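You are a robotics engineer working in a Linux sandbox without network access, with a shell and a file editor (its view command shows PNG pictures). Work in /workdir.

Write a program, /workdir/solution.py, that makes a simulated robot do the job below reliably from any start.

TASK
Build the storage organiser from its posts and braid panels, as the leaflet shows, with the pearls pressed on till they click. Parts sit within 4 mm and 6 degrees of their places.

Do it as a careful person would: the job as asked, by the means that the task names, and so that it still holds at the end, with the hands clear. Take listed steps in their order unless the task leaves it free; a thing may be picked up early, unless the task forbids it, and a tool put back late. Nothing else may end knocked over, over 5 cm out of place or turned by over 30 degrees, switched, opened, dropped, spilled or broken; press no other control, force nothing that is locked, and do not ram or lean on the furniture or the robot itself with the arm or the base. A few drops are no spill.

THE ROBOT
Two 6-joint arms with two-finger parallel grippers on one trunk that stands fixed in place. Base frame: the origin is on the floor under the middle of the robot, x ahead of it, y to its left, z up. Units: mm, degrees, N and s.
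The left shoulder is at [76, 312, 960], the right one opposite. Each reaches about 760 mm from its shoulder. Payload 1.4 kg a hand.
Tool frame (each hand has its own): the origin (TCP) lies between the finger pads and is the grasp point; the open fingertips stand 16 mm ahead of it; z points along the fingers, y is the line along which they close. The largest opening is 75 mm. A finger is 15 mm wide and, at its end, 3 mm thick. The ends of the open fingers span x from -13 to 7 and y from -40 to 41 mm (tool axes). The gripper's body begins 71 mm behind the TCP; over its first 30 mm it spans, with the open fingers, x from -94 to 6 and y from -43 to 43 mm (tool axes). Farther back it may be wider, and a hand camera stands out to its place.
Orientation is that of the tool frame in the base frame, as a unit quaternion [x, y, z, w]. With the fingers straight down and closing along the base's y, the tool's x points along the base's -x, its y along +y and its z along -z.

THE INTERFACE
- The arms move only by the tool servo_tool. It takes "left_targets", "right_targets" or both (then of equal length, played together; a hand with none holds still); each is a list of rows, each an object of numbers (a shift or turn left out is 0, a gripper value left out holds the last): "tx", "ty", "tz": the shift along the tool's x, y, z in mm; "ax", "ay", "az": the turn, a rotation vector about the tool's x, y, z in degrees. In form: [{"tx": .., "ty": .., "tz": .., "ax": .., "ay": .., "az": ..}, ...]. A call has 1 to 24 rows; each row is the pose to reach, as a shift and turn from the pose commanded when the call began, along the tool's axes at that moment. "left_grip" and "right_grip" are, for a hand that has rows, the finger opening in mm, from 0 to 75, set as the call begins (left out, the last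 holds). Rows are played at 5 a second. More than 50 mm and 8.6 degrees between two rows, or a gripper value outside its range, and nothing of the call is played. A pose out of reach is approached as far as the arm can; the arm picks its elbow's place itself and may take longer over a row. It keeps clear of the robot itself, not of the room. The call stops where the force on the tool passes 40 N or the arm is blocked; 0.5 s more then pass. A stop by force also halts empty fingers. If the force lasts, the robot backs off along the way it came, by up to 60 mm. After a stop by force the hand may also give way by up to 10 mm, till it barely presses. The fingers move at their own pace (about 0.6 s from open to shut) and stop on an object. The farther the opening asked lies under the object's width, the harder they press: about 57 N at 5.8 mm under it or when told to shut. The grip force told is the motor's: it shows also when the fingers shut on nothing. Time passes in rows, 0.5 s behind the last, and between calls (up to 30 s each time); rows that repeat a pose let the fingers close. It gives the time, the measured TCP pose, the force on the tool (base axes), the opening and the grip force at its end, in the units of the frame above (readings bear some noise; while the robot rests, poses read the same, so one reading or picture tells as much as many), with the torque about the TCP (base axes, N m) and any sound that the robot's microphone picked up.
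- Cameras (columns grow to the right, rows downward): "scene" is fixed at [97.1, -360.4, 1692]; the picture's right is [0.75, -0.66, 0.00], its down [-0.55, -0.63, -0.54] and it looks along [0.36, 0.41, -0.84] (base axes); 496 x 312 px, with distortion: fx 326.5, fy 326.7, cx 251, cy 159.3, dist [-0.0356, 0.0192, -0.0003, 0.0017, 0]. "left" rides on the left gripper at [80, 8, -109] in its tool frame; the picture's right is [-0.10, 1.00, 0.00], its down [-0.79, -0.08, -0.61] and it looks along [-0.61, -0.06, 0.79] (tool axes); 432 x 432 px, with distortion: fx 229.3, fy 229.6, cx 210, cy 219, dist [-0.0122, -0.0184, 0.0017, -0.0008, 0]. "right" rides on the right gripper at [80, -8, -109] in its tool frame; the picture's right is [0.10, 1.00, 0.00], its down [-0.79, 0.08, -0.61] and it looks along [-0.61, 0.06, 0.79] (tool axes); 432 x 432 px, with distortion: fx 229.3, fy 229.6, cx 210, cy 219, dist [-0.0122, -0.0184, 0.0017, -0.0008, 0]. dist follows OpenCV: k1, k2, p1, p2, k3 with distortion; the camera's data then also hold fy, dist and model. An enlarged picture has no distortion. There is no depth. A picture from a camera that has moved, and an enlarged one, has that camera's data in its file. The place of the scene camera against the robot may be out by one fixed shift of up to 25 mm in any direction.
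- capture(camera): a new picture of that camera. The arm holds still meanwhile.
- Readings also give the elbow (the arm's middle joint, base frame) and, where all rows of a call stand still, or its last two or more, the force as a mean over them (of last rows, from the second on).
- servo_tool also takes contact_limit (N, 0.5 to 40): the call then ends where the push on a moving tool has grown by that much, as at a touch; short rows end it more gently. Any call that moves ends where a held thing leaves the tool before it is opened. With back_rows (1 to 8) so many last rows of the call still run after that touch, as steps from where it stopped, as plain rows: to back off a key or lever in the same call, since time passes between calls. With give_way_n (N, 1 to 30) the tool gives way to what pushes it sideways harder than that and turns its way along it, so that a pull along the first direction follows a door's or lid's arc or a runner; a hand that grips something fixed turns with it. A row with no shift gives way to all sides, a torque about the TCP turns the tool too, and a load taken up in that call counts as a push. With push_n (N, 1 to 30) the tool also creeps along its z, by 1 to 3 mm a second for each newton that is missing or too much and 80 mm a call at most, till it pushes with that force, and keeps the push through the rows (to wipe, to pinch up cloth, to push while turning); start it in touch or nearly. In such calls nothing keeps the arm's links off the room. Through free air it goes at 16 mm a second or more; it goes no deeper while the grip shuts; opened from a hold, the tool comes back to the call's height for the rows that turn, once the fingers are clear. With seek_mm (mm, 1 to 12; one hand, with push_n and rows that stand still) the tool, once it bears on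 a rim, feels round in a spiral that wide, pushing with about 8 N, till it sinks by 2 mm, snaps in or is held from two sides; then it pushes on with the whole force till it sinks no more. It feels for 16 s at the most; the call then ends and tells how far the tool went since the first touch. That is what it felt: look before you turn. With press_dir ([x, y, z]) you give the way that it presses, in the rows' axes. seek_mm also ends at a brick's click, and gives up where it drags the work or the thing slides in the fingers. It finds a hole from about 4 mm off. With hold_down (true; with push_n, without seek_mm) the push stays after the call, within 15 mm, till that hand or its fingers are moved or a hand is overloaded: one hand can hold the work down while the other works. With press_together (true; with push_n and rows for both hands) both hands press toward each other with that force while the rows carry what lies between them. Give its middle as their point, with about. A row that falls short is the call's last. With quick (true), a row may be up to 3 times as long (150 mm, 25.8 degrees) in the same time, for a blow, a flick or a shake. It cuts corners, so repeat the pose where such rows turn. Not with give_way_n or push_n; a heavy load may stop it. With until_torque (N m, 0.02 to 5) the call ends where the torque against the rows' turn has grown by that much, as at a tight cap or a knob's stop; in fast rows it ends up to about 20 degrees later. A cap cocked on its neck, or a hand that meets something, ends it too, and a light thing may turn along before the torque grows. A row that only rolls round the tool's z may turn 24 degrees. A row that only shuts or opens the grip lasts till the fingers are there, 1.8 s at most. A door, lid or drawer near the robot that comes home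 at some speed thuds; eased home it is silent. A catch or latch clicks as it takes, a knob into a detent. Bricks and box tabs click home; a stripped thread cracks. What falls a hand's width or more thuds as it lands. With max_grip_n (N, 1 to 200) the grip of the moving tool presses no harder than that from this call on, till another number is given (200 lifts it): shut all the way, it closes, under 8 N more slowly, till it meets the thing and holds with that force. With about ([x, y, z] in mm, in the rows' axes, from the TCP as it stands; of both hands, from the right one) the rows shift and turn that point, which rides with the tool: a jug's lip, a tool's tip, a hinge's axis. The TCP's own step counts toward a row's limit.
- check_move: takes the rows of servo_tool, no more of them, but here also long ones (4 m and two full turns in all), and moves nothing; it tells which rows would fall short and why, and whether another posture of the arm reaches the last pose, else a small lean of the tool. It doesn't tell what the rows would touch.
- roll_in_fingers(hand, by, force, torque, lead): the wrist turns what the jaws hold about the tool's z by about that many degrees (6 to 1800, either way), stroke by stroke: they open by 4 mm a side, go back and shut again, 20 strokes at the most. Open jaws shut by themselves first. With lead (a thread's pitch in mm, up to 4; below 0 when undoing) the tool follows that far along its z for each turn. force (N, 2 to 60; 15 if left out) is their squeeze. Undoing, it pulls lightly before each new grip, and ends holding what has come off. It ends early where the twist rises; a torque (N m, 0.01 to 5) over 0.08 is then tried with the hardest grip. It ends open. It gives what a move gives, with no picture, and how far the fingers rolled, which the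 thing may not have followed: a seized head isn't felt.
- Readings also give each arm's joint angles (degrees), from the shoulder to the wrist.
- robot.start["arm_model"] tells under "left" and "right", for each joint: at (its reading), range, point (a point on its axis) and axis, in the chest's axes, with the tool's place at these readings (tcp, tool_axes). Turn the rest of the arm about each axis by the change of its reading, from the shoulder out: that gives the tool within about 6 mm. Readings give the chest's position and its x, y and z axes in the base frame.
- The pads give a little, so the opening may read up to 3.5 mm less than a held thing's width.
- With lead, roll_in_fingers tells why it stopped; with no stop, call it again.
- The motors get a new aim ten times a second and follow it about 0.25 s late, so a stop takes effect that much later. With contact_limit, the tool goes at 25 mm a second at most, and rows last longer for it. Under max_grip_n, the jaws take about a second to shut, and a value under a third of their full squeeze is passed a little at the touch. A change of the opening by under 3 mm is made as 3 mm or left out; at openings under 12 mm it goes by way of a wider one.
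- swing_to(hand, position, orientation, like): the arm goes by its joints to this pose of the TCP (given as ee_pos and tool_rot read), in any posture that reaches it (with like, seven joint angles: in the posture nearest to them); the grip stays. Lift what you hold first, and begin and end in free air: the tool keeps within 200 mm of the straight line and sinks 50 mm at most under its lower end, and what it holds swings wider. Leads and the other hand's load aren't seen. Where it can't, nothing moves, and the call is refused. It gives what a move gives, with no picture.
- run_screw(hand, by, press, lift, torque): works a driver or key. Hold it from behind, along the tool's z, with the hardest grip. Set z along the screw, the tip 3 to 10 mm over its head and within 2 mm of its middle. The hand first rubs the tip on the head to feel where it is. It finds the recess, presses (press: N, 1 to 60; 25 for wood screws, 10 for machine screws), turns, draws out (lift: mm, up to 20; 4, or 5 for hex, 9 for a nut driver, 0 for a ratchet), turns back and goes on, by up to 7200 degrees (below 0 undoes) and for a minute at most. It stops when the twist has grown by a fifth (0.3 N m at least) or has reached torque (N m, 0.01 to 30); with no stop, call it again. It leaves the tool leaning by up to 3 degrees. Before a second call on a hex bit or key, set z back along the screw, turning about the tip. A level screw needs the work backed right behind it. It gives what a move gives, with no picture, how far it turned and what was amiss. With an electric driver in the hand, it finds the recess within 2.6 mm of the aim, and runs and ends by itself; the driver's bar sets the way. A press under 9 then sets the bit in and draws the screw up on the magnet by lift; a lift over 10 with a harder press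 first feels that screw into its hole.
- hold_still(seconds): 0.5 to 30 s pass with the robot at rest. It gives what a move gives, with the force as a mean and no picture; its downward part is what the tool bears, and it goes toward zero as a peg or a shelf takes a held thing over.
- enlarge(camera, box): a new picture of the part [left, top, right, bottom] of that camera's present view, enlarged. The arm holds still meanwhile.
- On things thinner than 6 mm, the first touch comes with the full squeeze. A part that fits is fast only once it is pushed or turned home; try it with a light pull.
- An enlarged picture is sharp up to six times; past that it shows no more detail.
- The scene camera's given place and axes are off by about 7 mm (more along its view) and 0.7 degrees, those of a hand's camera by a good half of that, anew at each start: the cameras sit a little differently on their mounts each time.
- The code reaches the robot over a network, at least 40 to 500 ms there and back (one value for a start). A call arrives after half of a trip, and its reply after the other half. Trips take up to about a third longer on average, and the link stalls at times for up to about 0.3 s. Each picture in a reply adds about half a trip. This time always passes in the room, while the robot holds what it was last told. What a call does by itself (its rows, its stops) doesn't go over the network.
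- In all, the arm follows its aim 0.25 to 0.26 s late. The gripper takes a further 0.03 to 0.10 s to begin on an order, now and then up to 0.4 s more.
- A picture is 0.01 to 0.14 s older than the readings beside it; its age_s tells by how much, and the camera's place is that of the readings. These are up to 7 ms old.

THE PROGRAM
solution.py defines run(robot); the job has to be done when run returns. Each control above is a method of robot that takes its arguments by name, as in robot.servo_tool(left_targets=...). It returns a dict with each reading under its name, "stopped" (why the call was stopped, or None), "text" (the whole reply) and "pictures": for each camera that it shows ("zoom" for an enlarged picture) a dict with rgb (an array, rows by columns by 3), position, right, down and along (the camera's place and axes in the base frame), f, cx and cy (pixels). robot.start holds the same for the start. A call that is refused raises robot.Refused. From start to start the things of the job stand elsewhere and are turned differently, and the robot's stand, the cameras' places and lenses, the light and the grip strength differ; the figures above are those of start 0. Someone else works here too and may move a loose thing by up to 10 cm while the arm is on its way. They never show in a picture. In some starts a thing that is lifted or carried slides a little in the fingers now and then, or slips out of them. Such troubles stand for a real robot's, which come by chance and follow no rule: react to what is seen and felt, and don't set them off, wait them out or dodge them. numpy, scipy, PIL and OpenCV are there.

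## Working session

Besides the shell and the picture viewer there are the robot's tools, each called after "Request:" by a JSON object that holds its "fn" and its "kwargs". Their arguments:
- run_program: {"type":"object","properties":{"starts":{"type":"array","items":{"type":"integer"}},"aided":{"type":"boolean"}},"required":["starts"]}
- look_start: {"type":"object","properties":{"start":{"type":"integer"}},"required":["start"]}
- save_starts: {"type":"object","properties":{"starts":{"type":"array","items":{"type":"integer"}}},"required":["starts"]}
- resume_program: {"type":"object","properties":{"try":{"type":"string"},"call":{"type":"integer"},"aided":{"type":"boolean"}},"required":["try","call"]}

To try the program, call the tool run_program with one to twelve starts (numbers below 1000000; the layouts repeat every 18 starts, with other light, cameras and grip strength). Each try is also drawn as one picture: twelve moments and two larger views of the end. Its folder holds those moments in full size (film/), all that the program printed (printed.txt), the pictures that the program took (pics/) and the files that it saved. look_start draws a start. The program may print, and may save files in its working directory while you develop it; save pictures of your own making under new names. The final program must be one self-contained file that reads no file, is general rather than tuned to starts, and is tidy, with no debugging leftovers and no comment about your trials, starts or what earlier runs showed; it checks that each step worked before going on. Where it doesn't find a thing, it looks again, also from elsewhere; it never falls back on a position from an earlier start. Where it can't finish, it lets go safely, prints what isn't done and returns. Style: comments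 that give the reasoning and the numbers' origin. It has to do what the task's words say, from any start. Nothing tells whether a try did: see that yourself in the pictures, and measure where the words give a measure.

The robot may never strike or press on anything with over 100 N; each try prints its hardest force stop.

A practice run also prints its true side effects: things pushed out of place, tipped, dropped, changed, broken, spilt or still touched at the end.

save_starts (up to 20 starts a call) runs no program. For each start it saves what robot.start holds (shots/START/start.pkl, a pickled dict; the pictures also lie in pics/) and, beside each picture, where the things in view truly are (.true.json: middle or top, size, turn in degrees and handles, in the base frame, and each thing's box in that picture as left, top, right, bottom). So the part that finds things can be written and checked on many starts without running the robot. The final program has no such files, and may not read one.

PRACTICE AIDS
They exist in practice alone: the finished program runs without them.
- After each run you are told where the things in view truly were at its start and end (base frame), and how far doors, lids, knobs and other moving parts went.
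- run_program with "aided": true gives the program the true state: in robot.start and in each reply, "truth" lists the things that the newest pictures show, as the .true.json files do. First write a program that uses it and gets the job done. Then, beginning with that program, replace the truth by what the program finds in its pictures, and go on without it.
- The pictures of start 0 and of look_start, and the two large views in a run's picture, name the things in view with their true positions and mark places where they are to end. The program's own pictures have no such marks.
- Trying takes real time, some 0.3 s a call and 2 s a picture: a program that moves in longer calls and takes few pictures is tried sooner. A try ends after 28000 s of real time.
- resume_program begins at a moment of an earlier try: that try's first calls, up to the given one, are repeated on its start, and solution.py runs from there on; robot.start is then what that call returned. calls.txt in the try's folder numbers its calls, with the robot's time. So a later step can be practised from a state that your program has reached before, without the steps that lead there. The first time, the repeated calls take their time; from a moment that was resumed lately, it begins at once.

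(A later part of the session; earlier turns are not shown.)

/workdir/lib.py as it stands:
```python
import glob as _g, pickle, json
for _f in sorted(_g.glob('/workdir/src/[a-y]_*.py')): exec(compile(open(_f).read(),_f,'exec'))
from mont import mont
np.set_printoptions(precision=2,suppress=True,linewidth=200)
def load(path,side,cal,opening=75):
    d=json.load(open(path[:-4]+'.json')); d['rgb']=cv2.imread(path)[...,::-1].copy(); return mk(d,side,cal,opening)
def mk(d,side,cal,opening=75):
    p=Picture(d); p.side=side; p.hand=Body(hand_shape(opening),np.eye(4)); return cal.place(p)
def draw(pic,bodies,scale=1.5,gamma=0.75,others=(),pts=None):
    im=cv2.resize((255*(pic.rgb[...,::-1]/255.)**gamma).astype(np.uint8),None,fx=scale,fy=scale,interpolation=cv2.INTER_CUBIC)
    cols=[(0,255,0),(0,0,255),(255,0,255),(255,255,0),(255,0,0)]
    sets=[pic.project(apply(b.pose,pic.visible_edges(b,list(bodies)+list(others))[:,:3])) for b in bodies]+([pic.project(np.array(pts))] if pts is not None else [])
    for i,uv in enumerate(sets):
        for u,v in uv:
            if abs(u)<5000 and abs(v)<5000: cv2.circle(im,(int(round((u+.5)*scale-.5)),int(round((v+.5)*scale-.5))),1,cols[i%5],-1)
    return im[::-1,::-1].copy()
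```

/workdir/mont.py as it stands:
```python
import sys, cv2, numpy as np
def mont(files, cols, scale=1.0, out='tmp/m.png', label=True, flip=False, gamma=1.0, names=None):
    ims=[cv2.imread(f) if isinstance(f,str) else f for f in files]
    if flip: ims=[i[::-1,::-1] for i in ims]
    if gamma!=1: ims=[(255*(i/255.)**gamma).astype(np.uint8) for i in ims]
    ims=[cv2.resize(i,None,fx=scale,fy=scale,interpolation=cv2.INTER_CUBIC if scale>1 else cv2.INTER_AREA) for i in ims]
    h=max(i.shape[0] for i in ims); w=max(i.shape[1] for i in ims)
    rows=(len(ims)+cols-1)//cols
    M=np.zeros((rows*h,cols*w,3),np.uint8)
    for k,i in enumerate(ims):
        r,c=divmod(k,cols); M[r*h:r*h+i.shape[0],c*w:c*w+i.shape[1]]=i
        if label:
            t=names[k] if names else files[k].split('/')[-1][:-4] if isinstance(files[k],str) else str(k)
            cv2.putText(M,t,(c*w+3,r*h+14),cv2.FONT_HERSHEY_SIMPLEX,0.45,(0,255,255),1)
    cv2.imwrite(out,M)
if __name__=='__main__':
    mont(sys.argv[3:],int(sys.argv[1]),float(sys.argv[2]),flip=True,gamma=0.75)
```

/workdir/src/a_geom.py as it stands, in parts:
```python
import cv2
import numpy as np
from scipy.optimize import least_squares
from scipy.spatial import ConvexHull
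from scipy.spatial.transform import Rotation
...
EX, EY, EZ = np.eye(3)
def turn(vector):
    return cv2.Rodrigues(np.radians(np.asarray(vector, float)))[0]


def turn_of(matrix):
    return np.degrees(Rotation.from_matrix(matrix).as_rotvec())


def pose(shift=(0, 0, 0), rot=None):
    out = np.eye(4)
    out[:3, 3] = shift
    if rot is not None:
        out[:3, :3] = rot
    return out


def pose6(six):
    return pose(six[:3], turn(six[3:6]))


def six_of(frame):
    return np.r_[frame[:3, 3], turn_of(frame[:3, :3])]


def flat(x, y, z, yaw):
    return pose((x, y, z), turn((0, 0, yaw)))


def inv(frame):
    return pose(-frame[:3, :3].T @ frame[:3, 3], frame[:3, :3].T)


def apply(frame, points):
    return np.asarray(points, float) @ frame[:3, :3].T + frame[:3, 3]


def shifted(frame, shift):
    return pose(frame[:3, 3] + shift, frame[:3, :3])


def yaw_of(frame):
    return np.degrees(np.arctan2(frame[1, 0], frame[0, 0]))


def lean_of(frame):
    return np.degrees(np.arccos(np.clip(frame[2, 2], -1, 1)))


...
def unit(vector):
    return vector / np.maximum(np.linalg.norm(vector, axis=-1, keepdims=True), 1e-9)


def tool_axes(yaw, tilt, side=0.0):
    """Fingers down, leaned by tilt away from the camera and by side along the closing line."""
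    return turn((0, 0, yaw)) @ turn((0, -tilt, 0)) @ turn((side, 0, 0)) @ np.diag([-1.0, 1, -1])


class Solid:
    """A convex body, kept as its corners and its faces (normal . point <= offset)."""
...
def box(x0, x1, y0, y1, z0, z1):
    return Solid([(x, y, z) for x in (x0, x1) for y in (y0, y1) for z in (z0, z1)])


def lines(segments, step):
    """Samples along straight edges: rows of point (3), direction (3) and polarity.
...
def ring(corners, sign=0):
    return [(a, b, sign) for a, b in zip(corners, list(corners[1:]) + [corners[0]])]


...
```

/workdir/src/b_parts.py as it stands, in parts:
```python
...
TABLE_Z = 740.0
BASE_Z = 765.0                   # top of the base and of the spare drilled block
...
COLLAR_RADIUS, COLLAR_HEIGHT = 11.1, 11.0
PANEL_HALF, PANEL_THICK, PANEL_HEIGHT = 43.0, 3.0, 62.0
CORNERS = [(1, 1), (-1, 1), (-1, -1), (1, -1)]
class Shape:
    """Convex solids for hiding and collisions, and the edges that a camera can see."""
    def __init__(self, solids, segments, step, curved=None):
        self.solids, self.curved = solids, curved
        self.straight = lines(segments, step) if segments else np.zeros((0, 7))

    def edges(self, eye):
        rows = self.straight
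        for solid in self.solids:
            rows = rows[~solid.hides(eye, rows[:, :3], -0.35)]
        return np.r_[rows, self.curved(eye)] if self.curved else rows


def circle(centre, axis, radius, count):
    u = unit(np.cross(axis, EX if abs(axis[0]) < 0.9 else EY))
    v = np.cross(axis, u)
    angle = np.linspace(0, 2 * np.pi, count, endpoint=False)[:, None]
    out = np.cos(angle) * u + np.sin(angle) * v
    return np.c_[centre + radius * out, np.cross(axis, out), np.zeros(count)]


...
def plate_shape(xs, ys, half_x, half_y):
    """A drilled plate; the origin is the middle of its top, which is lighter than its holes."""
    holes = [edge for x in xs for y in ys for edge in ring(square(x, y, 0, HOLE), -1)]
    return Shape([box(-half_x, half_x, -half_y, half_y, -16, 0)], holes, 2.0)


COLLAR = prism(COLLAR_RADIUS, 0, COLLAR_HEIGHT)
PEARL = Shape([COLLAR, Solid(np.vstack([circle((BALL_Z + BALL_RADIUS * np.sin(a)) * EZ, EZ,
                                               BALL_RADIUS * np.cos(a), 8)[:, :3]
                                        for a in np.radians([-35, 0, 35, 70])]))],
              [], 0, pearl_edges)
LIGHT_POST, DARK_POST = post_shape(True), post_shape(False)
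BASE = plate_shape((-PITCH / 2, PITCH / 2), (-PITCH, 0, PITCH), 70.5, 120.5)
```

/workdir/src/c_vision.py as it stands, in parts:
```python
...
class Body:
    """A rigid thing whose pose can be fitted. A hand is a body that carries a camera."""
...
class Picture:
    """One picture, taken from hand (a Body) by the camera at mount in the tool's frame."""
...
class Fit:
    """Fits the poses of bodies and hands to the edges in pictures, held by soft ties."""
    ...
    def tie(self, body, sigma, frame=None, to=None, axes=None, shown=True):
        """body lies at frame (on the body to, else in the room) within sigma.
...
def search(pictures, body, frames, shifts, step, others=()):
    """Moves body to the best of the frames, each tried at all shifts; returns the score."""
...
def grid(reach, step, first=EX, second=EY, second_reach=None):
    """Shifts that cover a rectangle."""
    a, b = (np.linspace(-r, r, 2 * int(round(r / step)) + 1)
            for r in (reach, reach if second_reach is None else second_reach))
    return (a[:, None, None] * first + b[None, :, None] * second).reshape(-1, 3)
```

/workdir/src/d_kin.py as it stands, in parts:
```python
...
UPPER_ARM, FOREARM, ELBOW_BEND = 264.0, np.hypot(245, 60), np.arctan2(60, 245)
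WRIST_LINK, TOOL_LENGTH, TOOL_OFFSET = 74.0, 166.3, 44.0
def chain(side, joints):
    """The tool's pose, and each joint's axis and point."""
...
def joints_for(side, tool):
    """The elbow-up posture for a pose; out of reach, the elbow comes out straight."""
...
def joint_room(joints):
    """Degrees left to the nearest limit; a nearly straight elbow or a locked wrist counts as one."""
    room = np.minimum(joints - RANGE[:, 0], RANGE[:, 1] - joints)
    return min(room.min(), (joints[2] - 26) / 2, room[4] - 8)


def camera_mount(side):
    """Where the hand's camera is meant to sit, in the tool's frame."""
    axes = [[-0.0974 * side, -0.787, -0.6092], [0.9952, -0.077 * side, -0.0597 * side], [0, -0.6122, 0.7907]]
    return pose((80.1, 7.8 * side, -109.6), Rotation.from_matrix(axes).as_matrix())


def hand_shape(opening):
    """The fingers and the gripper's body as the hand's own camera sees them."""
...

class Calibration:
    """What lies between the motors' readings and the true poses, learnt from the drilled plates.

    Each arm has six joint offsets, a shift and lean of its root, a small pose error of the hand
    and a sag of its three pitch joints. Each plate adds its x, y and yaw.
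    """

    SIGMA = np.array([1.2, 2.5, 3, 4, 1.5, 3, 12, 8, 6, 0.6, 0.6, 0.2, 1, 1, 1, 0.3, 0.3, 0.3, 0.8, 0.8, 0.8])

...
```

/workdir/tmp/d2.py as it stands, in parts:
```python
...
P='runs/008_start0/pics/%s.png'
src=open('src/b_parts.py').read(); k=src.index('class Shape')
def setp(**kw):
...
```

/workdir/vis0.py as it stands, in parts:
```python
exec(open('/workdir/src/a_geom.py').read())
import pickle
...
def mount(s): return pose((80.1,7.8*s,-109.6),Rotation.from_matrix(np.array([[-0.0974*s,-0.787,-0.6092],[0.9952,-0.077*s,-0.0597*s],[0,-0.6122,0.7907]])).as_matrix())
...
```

View /workdir/tmp/m.png

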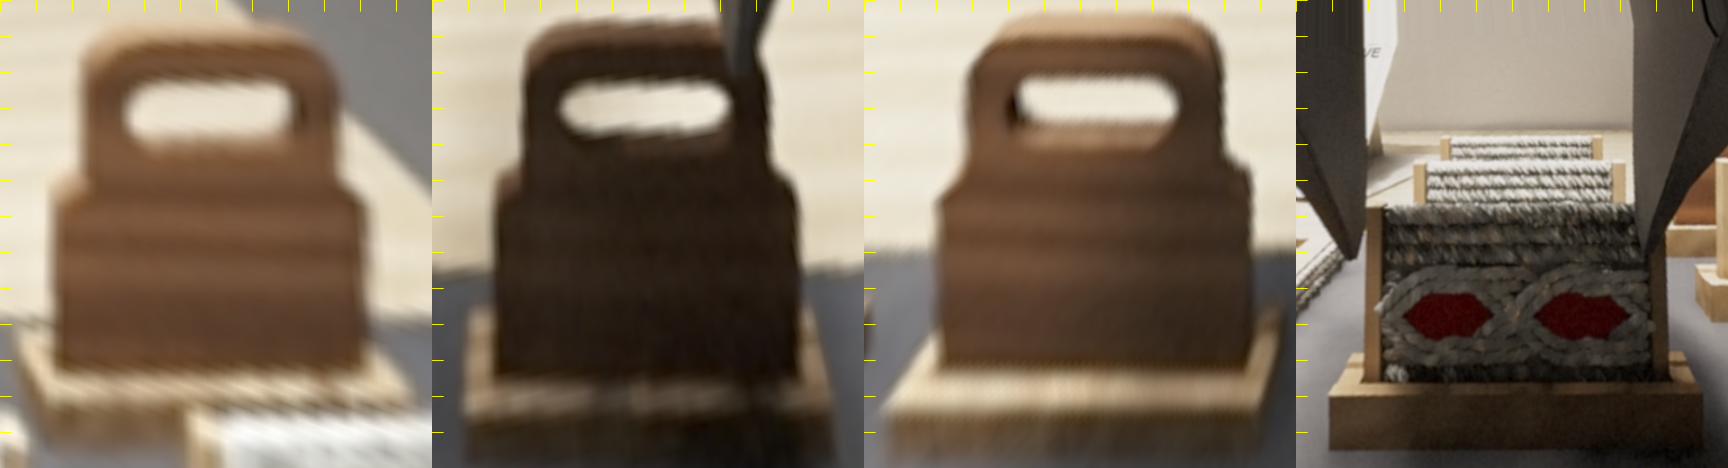

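```bash
cd /workdir && python3 - <<'EOF'
s=open('src/b_parts.py').read()
s=s.replace('''        self.straight = lines(segments, step) if segments else np.zeros((0, 7))
''','''        self.straight = lines(segments, step) if segments else np.zeros((0, 7))
        corners = np.vstack([solid.corners for solid in solids] or [np.zeros((1, 3))])
        self.centre, self.half = (corners.max(0) + corners.min(0)) / 2, np.ptp(corners, axis=0) / 2

    def skin(self):
        """Points all over the bounding box, about 11 mm apart."""
        cells = np.stack(np.meshgrid(*[np.linspace(-1, 1, int(h / 5.5) + 2) for h in self.half]), -1)
        return self.centre + self.half * cells[np.abs(cells).max(-1) == 1]
''')
s=s.replace('''

COLLAR = prism''','''

def panel_shape():
    """Rope between two wooden stiles; the origin is the middle of the foot, x the face's normal."""
    t, w, h = PANEL_THICK, PANEL_HALF, PANEL_HEIGHT
    segments = [((x, -w, z), (x, w, z)) for x in (-t, t) for z in (0, h)]
    for y in (-w, w):
        segments += ring([(-t, y, 0), (t, y, 0), (t, y, h), (-t, y, h)]) * 2
        segments += [((x, y * (1 - STILE / w), 0), (x, y * (1 - STILE / w), h)) for x in (-t, t)]
    return Shape([box(-t, t, -w, w, 0, h)], segments, 5.0)


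def divider_shape():
    """A board of a panel's size with a handle on top."""
    def slab(outline):
        return Solid([(x, y, z) for x in (-PANEL_THICK, PANEL_THICK) for y, z in outline])

    def mirrored(half):
        return half + [(-y, z) for y, z in half[::-1]]

    foot = [(PANEL_HALF, 0), (PANEL_HALF, PANEL_HEIGHT), (35, 68)]
    handle = [(35, 96), (31.5, 104.5), (23, DIVIDER_HEIGHT)]
    slot = [(15, 78), (22, 81), (25, 88), (22, 95), (15, 98)]
    solids = [slab(mirrored(foot)), slab(mirrored([(35, 68), (35, 78)])), slab(mirrored([(34, 98)] + handle[1:]))]
    solids += [box(-PANEL_THICK, PANEL_THICK, sign * 25, sign * 35, 78, 98) for sign in (-1, 1)]
    segments = [edge for x in (-PANEL_THICK, PANEL_THICK) for outline in (foot + handle, slot)
                for edge in ring([(x, y, z) for y, z in mirrored(outline)])]
    segments += [((-PANEL_THICK, y, z), (PANEL_THICK, y, z)) for y, z in mirrored(foot[:2])]
    return Shape(solids, segments, 4.0)


COLLAR = prism''')
s=s.replace("PANEL_HALF, PANEL_THICK, PANEL_HEIGHT = 43.0, 3.0, 62.0","PANEL_HALF, PANEL_THICK, PANEL_HEIGHT, STILE = 43.0, 3.0, 62.0, 5.0\nDIVIDER_HEIGHT = 108.0")
s=s.rstrip()+'''
BLOCK = plate_shape((-35, 35), (-60, 0, 60), 55, 80)
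STAND = Shape([box(-10, 10, -50, 50, 0, 15)], [], 0)
PANEL, DIVIDER = panel_shape(), divider_shape()
SHAPES = {"light post": LIGHT_POST, "dark post": DARK_POST, "red panel": PANEL,
          "green panel": PANEL, "divider": DIVIDER, "pearl": PEARL}


'''
open('src/b_parts.py','w').write(s)

s=open('src/d_kin.py').read()
a=s.index('class Calibration'); 
s=s[:a]+'''def hand_points(opening):
    """Points on the fingers, the gripper's body, the wrist, and the camera with its rod."""
    finger = [(x, opening / 2 + y, z)
              for z, back, thick in [(16, -8, 2.5), (7, -14, 3), (-3, -20, 4.5), (-14, -27, 7),
                                     (-26, -35, 11), (-38, -43, 16), (-50, -52, 21), (-66, -68, 23)]
              for x in np.linspace(back, 7, 2 - back // 12) for y in (0, thick)]
    body = [(x, y, -71) for x in np.linspace(-94, 6, 7) for y in np.linspace(-43, 43, 6)]
    wrist = [circle(np.array([-TOOL_OFFSET, 0, z]), EZ, 36, 10)[:, :3] for z in (-105, -135, -165, -195)]
    rod = [(x, 0, -120) for x in range(0, 80, 12)]
    camera = [(x, y, z) for x, z in [(72, -115), (80, -109), (88, -103), (94, -111), (100, -119)]
              for y in (-19, -9, 0, 9, 19)]
    return np.vstack([finger, np.array(finger) * (1, -1, 1), body, *wrist, rod, camera])


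class ArmErrors:
    """What lies between an arm's readings and its true pose: six joint offsets, a shift and lean
    of its root, a small pose error of the hand and a sag of the three pitch joints."""

    SIGMA = np.array([1.2, 2.5, 3, 4, 1.5, 3, 12, 8, 6, 0.6, 0.6, 0.2, 1, 1, 1, 0.3, 0.3, 0.3, 0.8, 0.8, 0.8])

    def __init__(self, side, values):
        self.side, self.values = side, values
        root = pose((60, 300 * side, 960))
        self.root, self.hand = root @ pose6(values[6:12]) @ inv(root), pose6(values[12:18])

    def offsets(self, joints):
        links = np.sin(np.radians(np.cumsum(joints[1:4]))) * (UPPER_ARM, FOREARM, 120)
        levers = np.cumsum(links[::-1])[::-1] / 300
        return self.values[:6] + np.r_[0, self.values[18:] * levers, 0, 0]

    def true(self, joints):
        return self.root @ chain(self.side, joints + self.offsets(joints))[0] @ self.hand

    def joints(self, tool):
        """The readings at which the tool truly stands at this pose."""
        joints = joints_for(self.side, inv(self.root) @ tool @ inv(self.hand))
        return joints - self.offsets(joints - self.values[:6])


class Calibration:
    """Learns both arms' errors, and each drilled plate's x, y and yaw, from pictures of the plates."""

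    def __init__(self):
        self.errors = {side: ArmErrors(side, np.zeros(len(ArmErrors.SIGMA))) for side in (1, -1)}
        self.mount = {side: camera_mount(side) for side in (1, -1)}
        self.plates, self.sightings = {}, []

    def place(self, picture):
        """Gives a picture the best known pose of its camera."""
        picture.mount = self.mount[picture.side]
        picture.joints = joints_for(picture.side, picture.read @ inv(camera_mount(picture.side)))
        picture.hand.pose = self.errors[picture.side].true(picture.joints)
        return picture

    def add(self, picture, plate, information):
        """Notes where a picture shows a plate; information is the fit's, in the plate's axes."""
        self.plates.setdefault(plate.shape, np.array([*plate.pose[:2, 3], yaw_of(plate.pose)]))
        spread = np.linalg.inv(information + 1e-4 * np.eye(6)) + np.diag([0.5] * 3 + [0.1] * 3) ** 2
        self.sightings.append((picture.side, picture.joints, inv(picture.camera) @ plate.pose, plate.shape,
                               np.linalg.cholesky(np.linalg.inv(spread)).T))

    def plate(self, shape):
        x, y, yaw = self.plates[shape]
        return flat(x, y, BASE_Z, yaw)

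    def solve(self, passes=1):
        shapes, count = list(self.plates), len(ArmErrors.SIGMA)
        sigma = np.r_[ArmErrors.SIGMA, ArmErrors.SIGMA, np.full(3 * len(shapes), 1e4)]
        values = np.concatenate([self.errors[1].values, self.errors[-1].values, *self.plates.values()])
        for _ in range(passes):
            matrix, gradient = np.diag(sigma ** -2), values / sigma ** 2
            for side, joints, seen, shape, weight in self.sightings:
                used = np.r_[np.arange(count) + (count if side < 0 else 0),
                             2 * count + 3 * shapes.index(shape) + np.arange(3)]
                read = chain(side, joints)[0][:3, 3]

                def miss(part):
                    tool = ArmErrors(side, part[:count]).true(joints)
                    plate = flat(*part[count:-1], BASE_Z, part[-1])
                    # The readings are right to some millimetres, which pins the frame itself.
                    return np.r_[weight @ six_of(inv(tool @ self.mount[side] @ seen) @ plate),
                                 (tool[:3, 3] - read) / 20]

                now = miss(values[used])
                slope = np.array([miss(values[used] + 1e-3 * d) - now for d in np.eye(len(used))]).T / 1e-3
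                trust = 1 / max(1.0, np.linalg.norm(now) / 5)
                matrix[np.ix_(used, used)] += trust * slope.T @ slope
                gradient[used] += trust * slope.T @ now
            values = values - np.linalg.solve(matrix, gradient)
        self.errors = {1: ArmErrors(1, values[:count]), -1: ArmErrors(-1, values[count:2 * count])}
        self.plates = dict(zip(shapes, values[2 * count:].reshape(-1, 3)))

    def find_mount(self, pictures):
        """The fingers alone stay put in the median of a camera's pictures, and show where it sits."""
        median = copy.copy(pictures[0])
        median.rgb, median.maps = np.median([p.rgb for p in pictures], 0), {}
        median.hand, median.mount = Body(Shape([], [], 0), np.eye(4)), camera_mount(median.side)
        fingers, axes = Body(pictures[0].hand.shape.outline, np.eye(4)), median.mount[:3, :3].T
        search([median], fingers, [pose(axes[2] * depth) for depth in (-6, 0, 6)], grid(9, 1, *axes[:2]), 1)
        fit = Fit([median]).tie(fingers, [3, 3, 3, 0.25, 0.25, 0.25], np.eye(4), axes=median.mount).solve()
        self.mount[median.side] = inv(fingers.pose) @ median.mount
        return fit.support[fingers][0]


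'''
open('src/d_kin.py','w').write(s)
s=open('src/a_geom.py').read()
s=s.replace("import cv2\n","import copy\nimport itertools\n\nimport cv2\n").replace("from scipy.optimize import least_squares\n","")
s=s.replace('''def turn_of(matrix):
    return np.degrees(Rotation.from_matrix(matrix).as_rotvec())''','''def turn_of(matrix):
    return np.degrees(cv2.Rodrigues(np.ascontiguousarray(matrix))[0][:, 0])''')
open('src/a_geom.py','w').write(s)
EOF
python3 - <<'EOF'
import cv2,numpy as np
from scipy.spatial.transform import Rotation as R
for a in (1e-7,1e-6,1e-5,1e-4,3.1415):
    print(a,cv2.Rodrigues(R.from_rotvec([a*.6,0,a*.8]).as_matrix())[0].ravel())
EOF
```

```text
1e-07 [0. 0. 0.]
1e-06 [0. 0. 0.]
1e-05 [0. 0. 0.]
0.0001 [5.99999985e-05 2.06795148e-25 7.99999980e-05]
3.1415 [1.8849 0.     2.5132]
```

```bash
cd /workdir && sed -i 's/values\[used\] + 1e-3 \* d) - now for d in np.eye(len(used))\]).T \/ 1e-3/values[used] + 0.02 * d) - now for d in np.eye(len(used))]).T \/ 0.02/' src/d_kin.py && cat > src/e_arm.py <<'EOF'
# ---------------------------------------------------------------- moving
# The joints stick and slip, in jumps of up to half a degree, so small corrections do not work.
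# A pose is reached well only by a run-up that turns every joint the same way each time.

RUN_UP = np.array([0.7, -1.5, -1.2, 2.5, 2.5, 2.5])      # degrees; raises the hand by about 20 mm
RUN_UP_LAG = np.array([-0.07, 0.25, 0.13, -0.68, -0.36, -0.5])    # command minus reading after it
FRICTION = np.array([0.08, 0.3, 0.2, 0.55, 0.42, 0.5])   # degrees that a turning joint trails by
STIFFNESS = np.array([430.0, 430, 300, 10, 10, 10])      # N m per radian, from pressing on the table


class Trouble(Exception):
    """A step did not work; the job looks round again and goes on from what it finds."""


class Arm:
    """One arm with its hand and camera. Poses that come in and go out are true poses."""

    def __init__(self, robot, calibration, side):
        self.robot, self.calibration, self.side = robot, calibration, side
        self.name = "left" if side > 0 else "right"
        self.lag = RUN_UP_LAG.copy()
        self.held = self.grasp = None        # the part in the fingers, and its pose in the tool's frame
        self.note(robot.start)
        self.command, self.in_step = self.joints, False
        self.home = self.pose

    def note(self, reply):
        self.reply = reply
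        rot = Rotation.from_quat(reply[self.name + "_tool_rot"]).as_matrix()
        self.joints = joints_for(self.side, pose(reply[self.name + "_ee_pos"], rot))
        self.width = reply[self.name + "_width"]
        self.force = np.array(reply[self.name + "_ft_force"])

    @property
    def pose(self):
        return self.pose_at(self.joints)

    def pose_at(self, joints):
        return self.calibration.errors[self.side].true(joints)

    def joints_at(self, tool):
        return self.calibration.errors[self.side].joints(tool)

    def room(self, tool):
        return joint_room(self.joints_at(tool))

    def play(self, commands, grip=None, **options):
        """Plays joint commands, cut into rows as short as the servo asks for."""
        path, last = [], self.command
        for command in commands:
            change = six_of(inv(chain(self.side, last)[0]) @ chain(self.side, command)[0])
            count = int(max(np.linalg.norm(change[:3]) / 42, np.linalg.norm(change[3:]) / 7.5)) + 1
            path += list(np.linspace(last, command, count + 1)[1:])
            last = command
        if grip is not None:
            options[self.name + "_grip"] = float(grip)
        for first in range(0, len(path), 24):
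            back = inv(chain(self.side, self.command)[0])
            rows = [dict(zip(("tx", "ty", "tz", "ax", "ay", "az"), six_of(back @ chain(self.side, c)[0]).tolist()))
                    for c in path[first:first + 24]]
            self.note(self.robot.servo_tool(**{self.name + "_targets": rows}, **options))
            self.command = path[first + len(rows) - 1]
            if self.reply["stopped"]:
                self.command, self.in_step = self.joints, False
                raise Trouble("the %s arm was stopped: %s" % (self.name, self.reply["stopped"]))

    def swing(self, joints):
        """A move in free air. Unlike rows it is absolute, so the command is known again after it."""
        read = chain(self.side, joints)[0]
        self.note(self.robot.swing_to(hand=self.name, position=read[:3, 3].tolist(),
                                      orientation=Rotation.from_matrix(read[:3, :3]).as_quat().tolist()))
        self.command, self.in_step = joints, not self.reply["stopped"]

    def follow(self, path, rest=0, **options):
        """Goes through joint readings; each command leads by the joint's friction."""
        steps = np.diff([self.joints, *path], axis=0)
        commands = [joints + FRICTION * np.clip(step / 0.1, -1, 1) for joints, step in zip(path, steps)]
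        self.play(commands + commands[-1:] * rest, **options)

    def straight(self, start, end, step):
        change = turn_of(end[:3, :3] @ start[:3, :3].T)
        count = int(max(np.linalg.norm(end[:3, 3] - start[:3, 3]) / step, np.linalg.norm(change) / 5)) + 1
        return [self.joints_at(pose(start[:3, 3] + t * (end[:3, 3] - start[:3, 3]), turn(t * change) @ start[:3, :3]))
                for t in np.linspace(0, 1, count + 1)[1:]]

    def line(self, tool, step=15.0, **options):
        self.follow(self.straight(self.pose, tool, step), **options)

    def fingers(self, opening, **options):
        self.play([self.command] * 5, grip=opening, **options)

    def slopes(self, point):
        """How a point of the room that rides with the tool moves, in mm per degree of each joint."""
        tool, axes, points = chain(self.side, self.joints)
        back = self.pose @ inv(tool)
        return np.radians(np.cross(axes @ back[:3, :3].T, point - apply(back, points))).T

    def bias(self, point, force):
        """What to add to the joints' commands for the tool to push with force (N) at a point."""
        return np.degrees(np.degrees(self.slopes(point)).T @ force / 1000 / STIFFNESS)

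    def dip(self, point, depth):
        """The turn of the shoulder that lowers a point. While it alone turns, nothing else slips."""
        return np.eye(6)[1] * depth / -self.slopes(point)[2, 1]

    def misses(self, contact, points):
        """How far points of the tool would land from their places at contact after a dip."""
        now, goal = apply(self.pose, points), apply(contact, points)
        landing = self.joints + self.dip(now[0], now[0, 2] - goal[0, 2])
        return apply(self.pose_at(landing), points) - goal

    def poise(self, contact, points, gap, within):
        """Stops gap over contact, such that a dip takes the points there within so many mm."""
        for tried in range(7):
            goal = self.joints_at(contact) - self.dip(apply(contact, points[0]), gap)
            self.play([goal + self.lag + RUN_UP * share for share in (1, 1, 1, 0.67, 0.33, 0, 0)])
            self.lag = 0.5 * self.lag + 0.5 * np.clip(self.command - self.joints, -3 * FRICTION, 3 * FRICTION)
            miss = np.abs(self.misses(contact, points)[:, :2]).max()
            if miss < within * (1 + 0.15 * tried):
                break
        return miss

    def look(self, point=None, size=None):
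        """A picture; with point and size (mm), an enlarged one of that spot."""
        if point is None:
            raw = self.robot.capture(camera=self.name)["pictures"][self.name]
        else:
            lens = self.robot.start["pictures"][self.name]
            x, y, z = apply(inv(self.pose @ self.calibration.mount[self.side]), point)
            half = int(np.clip(lens["f"] * size / 2 / z * (1 + (x * x + y * y) / z ** 2 / 2), 36, 215))
            u, v = np.clip([lens["cx"] + lens["f"] * x / z, lens["cy"] + lens["f"] * y / z], half, 431 - half)
            frame = [int(u) - half, int(v) - half, int(u) + half, int(v) + half]
            raw = self.robot.enlarge(camera=self.name, box=frame)["pictures"]["zoom"]
        picture = Picture(raw)
        picture.side, picture.hand = self.side, Body(hand_shape(self.width), np.eye(4))
        return self.calibration.place(picture)


EOF
cat > src/f_plan.py <<'EOF'
# ---------------------------------------------------------------- planning


class Obstacles:
    """The bounding boxes of some bodies, over the table."""

    def __init__(self, bodies):
        self.frames = np.array([inv(b.pose @ pose(b.shape.centre)) for b in bodies])
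        self.halves = np.array([b.shape.half for b in bodies])

    def distances(self, points):
        local = points @ self.frames[:, :3, :3].transpose(0, 2, 1) + self.frames[:, None, :3, 3]
        out = np.abs(local) - self.halves[:, None]
        return (np.linalg.norm(np.maximum(out, 0), axis=2) + np.minimum(out.max(2), 0)).min(0)

    def clearance(self, points):
        return min(self.distances(points).min(), points[:, 2].min() - TABLE_Z)


def backed(tool, distance):
    return tool @ pose((0, 0, -distance))


def raised(arm, tool, height):
    """The pose that much higher, drawn toward the shoulder where the arm would not reach it."""
    inward = unit(np.array([60, 300 * arm.side, tool[2, 3]]) - tool[:3, 3])
    for pull in np.linspace(0, 1.5 * height, 16):
        higher = shifted(tool, height * EZ + pull * inward)
        if arm.room(higher) > 0:
            break
    return higher


def route(arm, goal, obstacles, points):
    """Up, across by the joints and down again, as low as leaves room; returns the three legs."""
    start, best = arm.pose, (-np.inf, None)

    def clearance(path):
        return min([obstacles.clearance(apply(arm.pose_at(joints), points)) for joints in path], default=99)

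    ends = [[arm.straight(tool, raised(arm, tool, h), 20) if h else [] for h in (0, 30, 60, 100, 150)]
            for tool in (start, goal)]
    # A leg is blamed only for coming closer to things than its end has to be.
    needed = [min(clearance([arm.joints_at(tool)]) - 2, 15) for tool in (start, goal)]
    spare = [[clearance(leg) - need for leg in legs] for legs, need in zip(ends, needed)]
    for i, j in sorted(itertools.product(range(5), repeat=2), key=sum):
        up, down = [arm.joints] + ends[0][i], [arm.joints_at(goal)] + ends[1][j]
        shift = np.linalg.norm(arm.pose_at(up[-1])[:3, 3] - arm.pose_at(down[-1])[:3, 3])
        count = int(max(shift / 30, np.abs(down[-1] - up[-1]).max() / 5)) + 3
        across = [up[-1] + (down[-1] - up[-1]) * (1 - np.cos(t)) / 2 for t in np.linspace(0, np.pi, count)]
        margin = min(spare[0][i], spare[1][j])
        if margin > best[0]:
            margin = min(margin, clearance(across) - min(25, 4 + shift / 8))
        if margin > best[0]:
            best = (margin, (up[1:], across[1:], down[-2::-1]))
        if margin >= 0:
            break
    return best[1]


def is_upright(part):
    return lean_of(part.pose) < 30


def grasps(part):
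    """Ways to take a part: its grasp pose, the width between the fingers there, and a cost.

    The tool leans only about its closing line, which stays level. A loose part turns to suit the
    fingers, so they may come in askew; the third value is the pose that it then takes.
    """
    frame, upright = part.pose, is_upright(part)
    along = np.degrees(np.arctan2(frame[1, 2], frame[0, 2]))
    tilts = range(-10, 56, 5) if upright else range(-35, 46, 5)
    skews = (0,)
    if part.shape in (PANEL, DIVIDER):
        top = 2 * part.shape.half[2]
        holds = [((0, y, top - depth), yaw_of(frame) + k, 6, abs(y) / 4 + 14 - depth)
                 for k in (90, -90) for y in (0, -12, 12) for depth in (14, 8)]
        skews = (0, 6, -6, 12, -12, 18, -18)
    elif part.shape is PEARL and upright:
        holds = [((0, 0, 16), yaw, 24, 0) for yaw in range(0, 360, 15)]
    elif part.shape is PEARL:
        holds = [((0, 0, 15), along + k, 24, 0) for k in (0, 180)] + [((0, 0, 15), along + k, 30, 12) for k in (90, -90)]
        skews = (0, 15, -15)
    elif upright:
        holds = [((0, 0, z), yaw_of(frame) + k, 22, (z - 46) / 2) for k in (0, 90, 180, 270) for z in (46, 55)]
        skews = (0, 12, -12, 24, -24)
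    else:
        holds = [((0, 0, z), along + k, 22, 0) for k in (0, 180) for z in (45, 30)]
        skews = (0, 12, -12, 24, -24, 34, -34)
    for (point, yaw, width, cost), skew, tilt in itertools.product(holds, skews, tilts):
        centre = apply(frame, point)
        if not upright:
            centre[2] += 4 if tilt >= 0 else 3          # the fingertips end 16 mm ahead
        tool, square_on = (pose(centre, tool_axes(yaw + s, tilt)) for s in (skew, 0))
        yield Grasp(tool, inv(square_on) @ frame, width, skew, cost + 1.5 * abs(skew) + abs(tilt - 18) / 3)


class Grasp:
    def __init__(self, tool, held, width, skew, cost):
        self.tool, self.held, self.width, self.skew, self.cost = tool, held, width, skew, cost
        self.opening = self.goal = None


def reach_cost(arm, tools):
    room = min(arm.room(tool) for tool in tools)
    return np.inf if room < 1 else 2 * max(0, 9 - room)


def plan(arm, part, goals, obstacles):
    """The cheapest grasp that takes part to one of the goals.

    goals(grasp) yields, for each way of putting it down: the part's pose, the tool's poses that
    must be within reach, and a cost.
    """
    takes = []
    for grasp in grasps(part):
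        grasp.cost += reach_cost(arm, [grasp.tool])
        if grasp.cost < np.inf:
            takes.append(grasp)
    best, best_cost = None, np.inf
    for grasp in sorted(takes, key=lambda g: g.cost):
        if grasp.cost >= best_cost:
            break
        gaps = {}
        for spare in (22, 14):
            points = hand_points(grasp.width + spare + abs(grasp.skew) / 2)
            gap = min(obstacles.clearance(apply(backed(grasp.tool, d), points)) for d in (0, 20, 45))
            gaps[min(gap, 7) + spare / 8] = gap, grasp.width + spare + abs(grasp.skew) / 2
        gap, grasp.opening = gaps[max(gaps)]
        cost = grasp.cost + 4 * max(0, 8 - gap)
        if gap < -4 or cost >= best_cost or arm.room(backed(grasp.tool, 45)) < 0:
            continue
        points = hand_points(grasp.width + 12)
        for goal, tools, extra in goals(grasp):
            total = cost + extra
            if total < best_cost:
                total += reach_cost(arm, tools)
            if total < best_cost:
                gap = min(obstacles.clearance(apply(tool, points)) for tool in tools)
                total += 4 * max(0, 8 - gap) if gap > -4 else np.inf
            if total < best_cost:
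                best, best_cost, grasp.goal = grasp, total, goal
    if best:
        best.cost = best_cost
    return best


EOF
cat > tmp/r1.py <<'EOF'
import sys; sys.path.insert(0,'/workdir')
from lib import *
import time,types
S=pickle.load(open('shots/0/start.pkl','rb')); rob=types.SimpleNamespace(start=S); cal=Calibration()
R=Arm(rob,cal,-1); L=Arm(rob,cal,1)
def tilt(T): return round(np.degrees(np.arctan2(-T[2,0],-T[2,2])))
slots={'nl':(-50,50,0),'nr':(-50,-50,0),'fl':(50,50,0),'fr':(50,-50,0),'gl':(0,100,90),'gr':(0,-100,90),'div':(0,0,90)}
for bx,by,X in ((400,-50,400),(450,-50,400),(500,0,400),(500,100,420),(500,100,370),(550,100,420),(550,0,420),(550,0,460)):
    B=flat(X,by,765,0); obs=[Body(BASE,B)]+[Body(LIGHT_POST,B@flat(x,y,0,0)) for x in (-50,50) for y in (-100,0,100)]
    out=[]
    t=time.time()
    for n,(x,y,a) in slots.items():
        row=[]
        for px,py in (((80,-335),) if n=='div' else ((80,-210),(-50,-210))):
            part=Body(DIVIDER if n=='div' else PANEL,flat(bx+px,by+py,749,0))
            def goals(g):
                for k in (0,180):
                    G=B@flat(x,y,0,a+k); T=G@inv(g.held); yield G,[T,shifted(T,(0,0,40)),shifted(T,(0,0,75))],0
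            g=plan(R,part,goals,Obstacles(obs))
            row.append('-' if g is None else '%d/%d/%d'%(g.cost,tilt(g.tool),g.skew))
        out.append(n+':'+','.join(row))
    print(bx,by,X,' '.join(out),round(time.time()-t,1))
EOF
python3 tmp/r1.py
```

```text
400 -50 400 nl:0/20/0,0/20/0 nr:0/20/0,0/20/0 fl:0/20/0,0/20/0 fr:0/20/0,0/20/0 gl:0/20/0,0/20/0 gr:0/20/0,0/20/0 div:0/20/0 8.2
450 -50 400 nl:0/20/0,0/20/0 nr:0/20/0,0/20/0 fl:0/20/0,0/20/0 fr:0/20/0,0/20/0 gl:0/20/0,0/20/0 gr:0/20/0,0/20/0 div:0/20/0 8.7
500 0 400 nl:9/30/0,0/20/0 nr:9/30/0,0/20/0 fl:9/30/0,2/25/0 fr:9/30/0,0/20/0 gl:9/30/0,2/25/0 gr:9/30/0,0/20/0 div:22/30/12 8.4
500 100 420 nl:14/35/-6,4/30/0 nr:12/40/0,0/20/0 fl:62/55/0,62/55/0 fr:12/40/0,4/30/0 gl:67/55/0,67/55/0 gr:12/40/0,0/20/0 div:17/40/-6 21.5
500 100 370 nl:14/35/-6,0/20/0 nr:12/40/0,0/20/0 fl:17/35/-6,8/35/0 fr:12/40/0,0/20/0 gl:26/55/0,26/55/0 gr:12/40/0,0/20/0 div:17/40/-6 11.5
550 100 420 nl:83/55/-12,4/30/0 nr:40/50/-18,0/20/0 fl:83/55/-12,62/55/0 fr:40/50/-18,4/30/0 gl:87/55/-12,67/55/0 gr:40/50/-18,0/20/0 div:41/55/-18 19.8
550 0 420 nl:61/40/-18,0/20/0 nr:40/50/-18,0/20/0 fl:61/40/-18,4/30/0 fr:40/50/-18,0/20/0 gl:40/50/-18,4/30/0 gr:40/50/-18,0/20/0 div:49/55/18 8.9
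550 0 460 nl:61/40/-18,0/20/0 nr:40/50/-18,0/20/0 fl:72/40/-18,31/40/0 fr:40/50/-18,2/25/0 gl:40/50/-18,7/35/0 gr:40/50/-18,0/20/0 div:49/55/18 13.0
```

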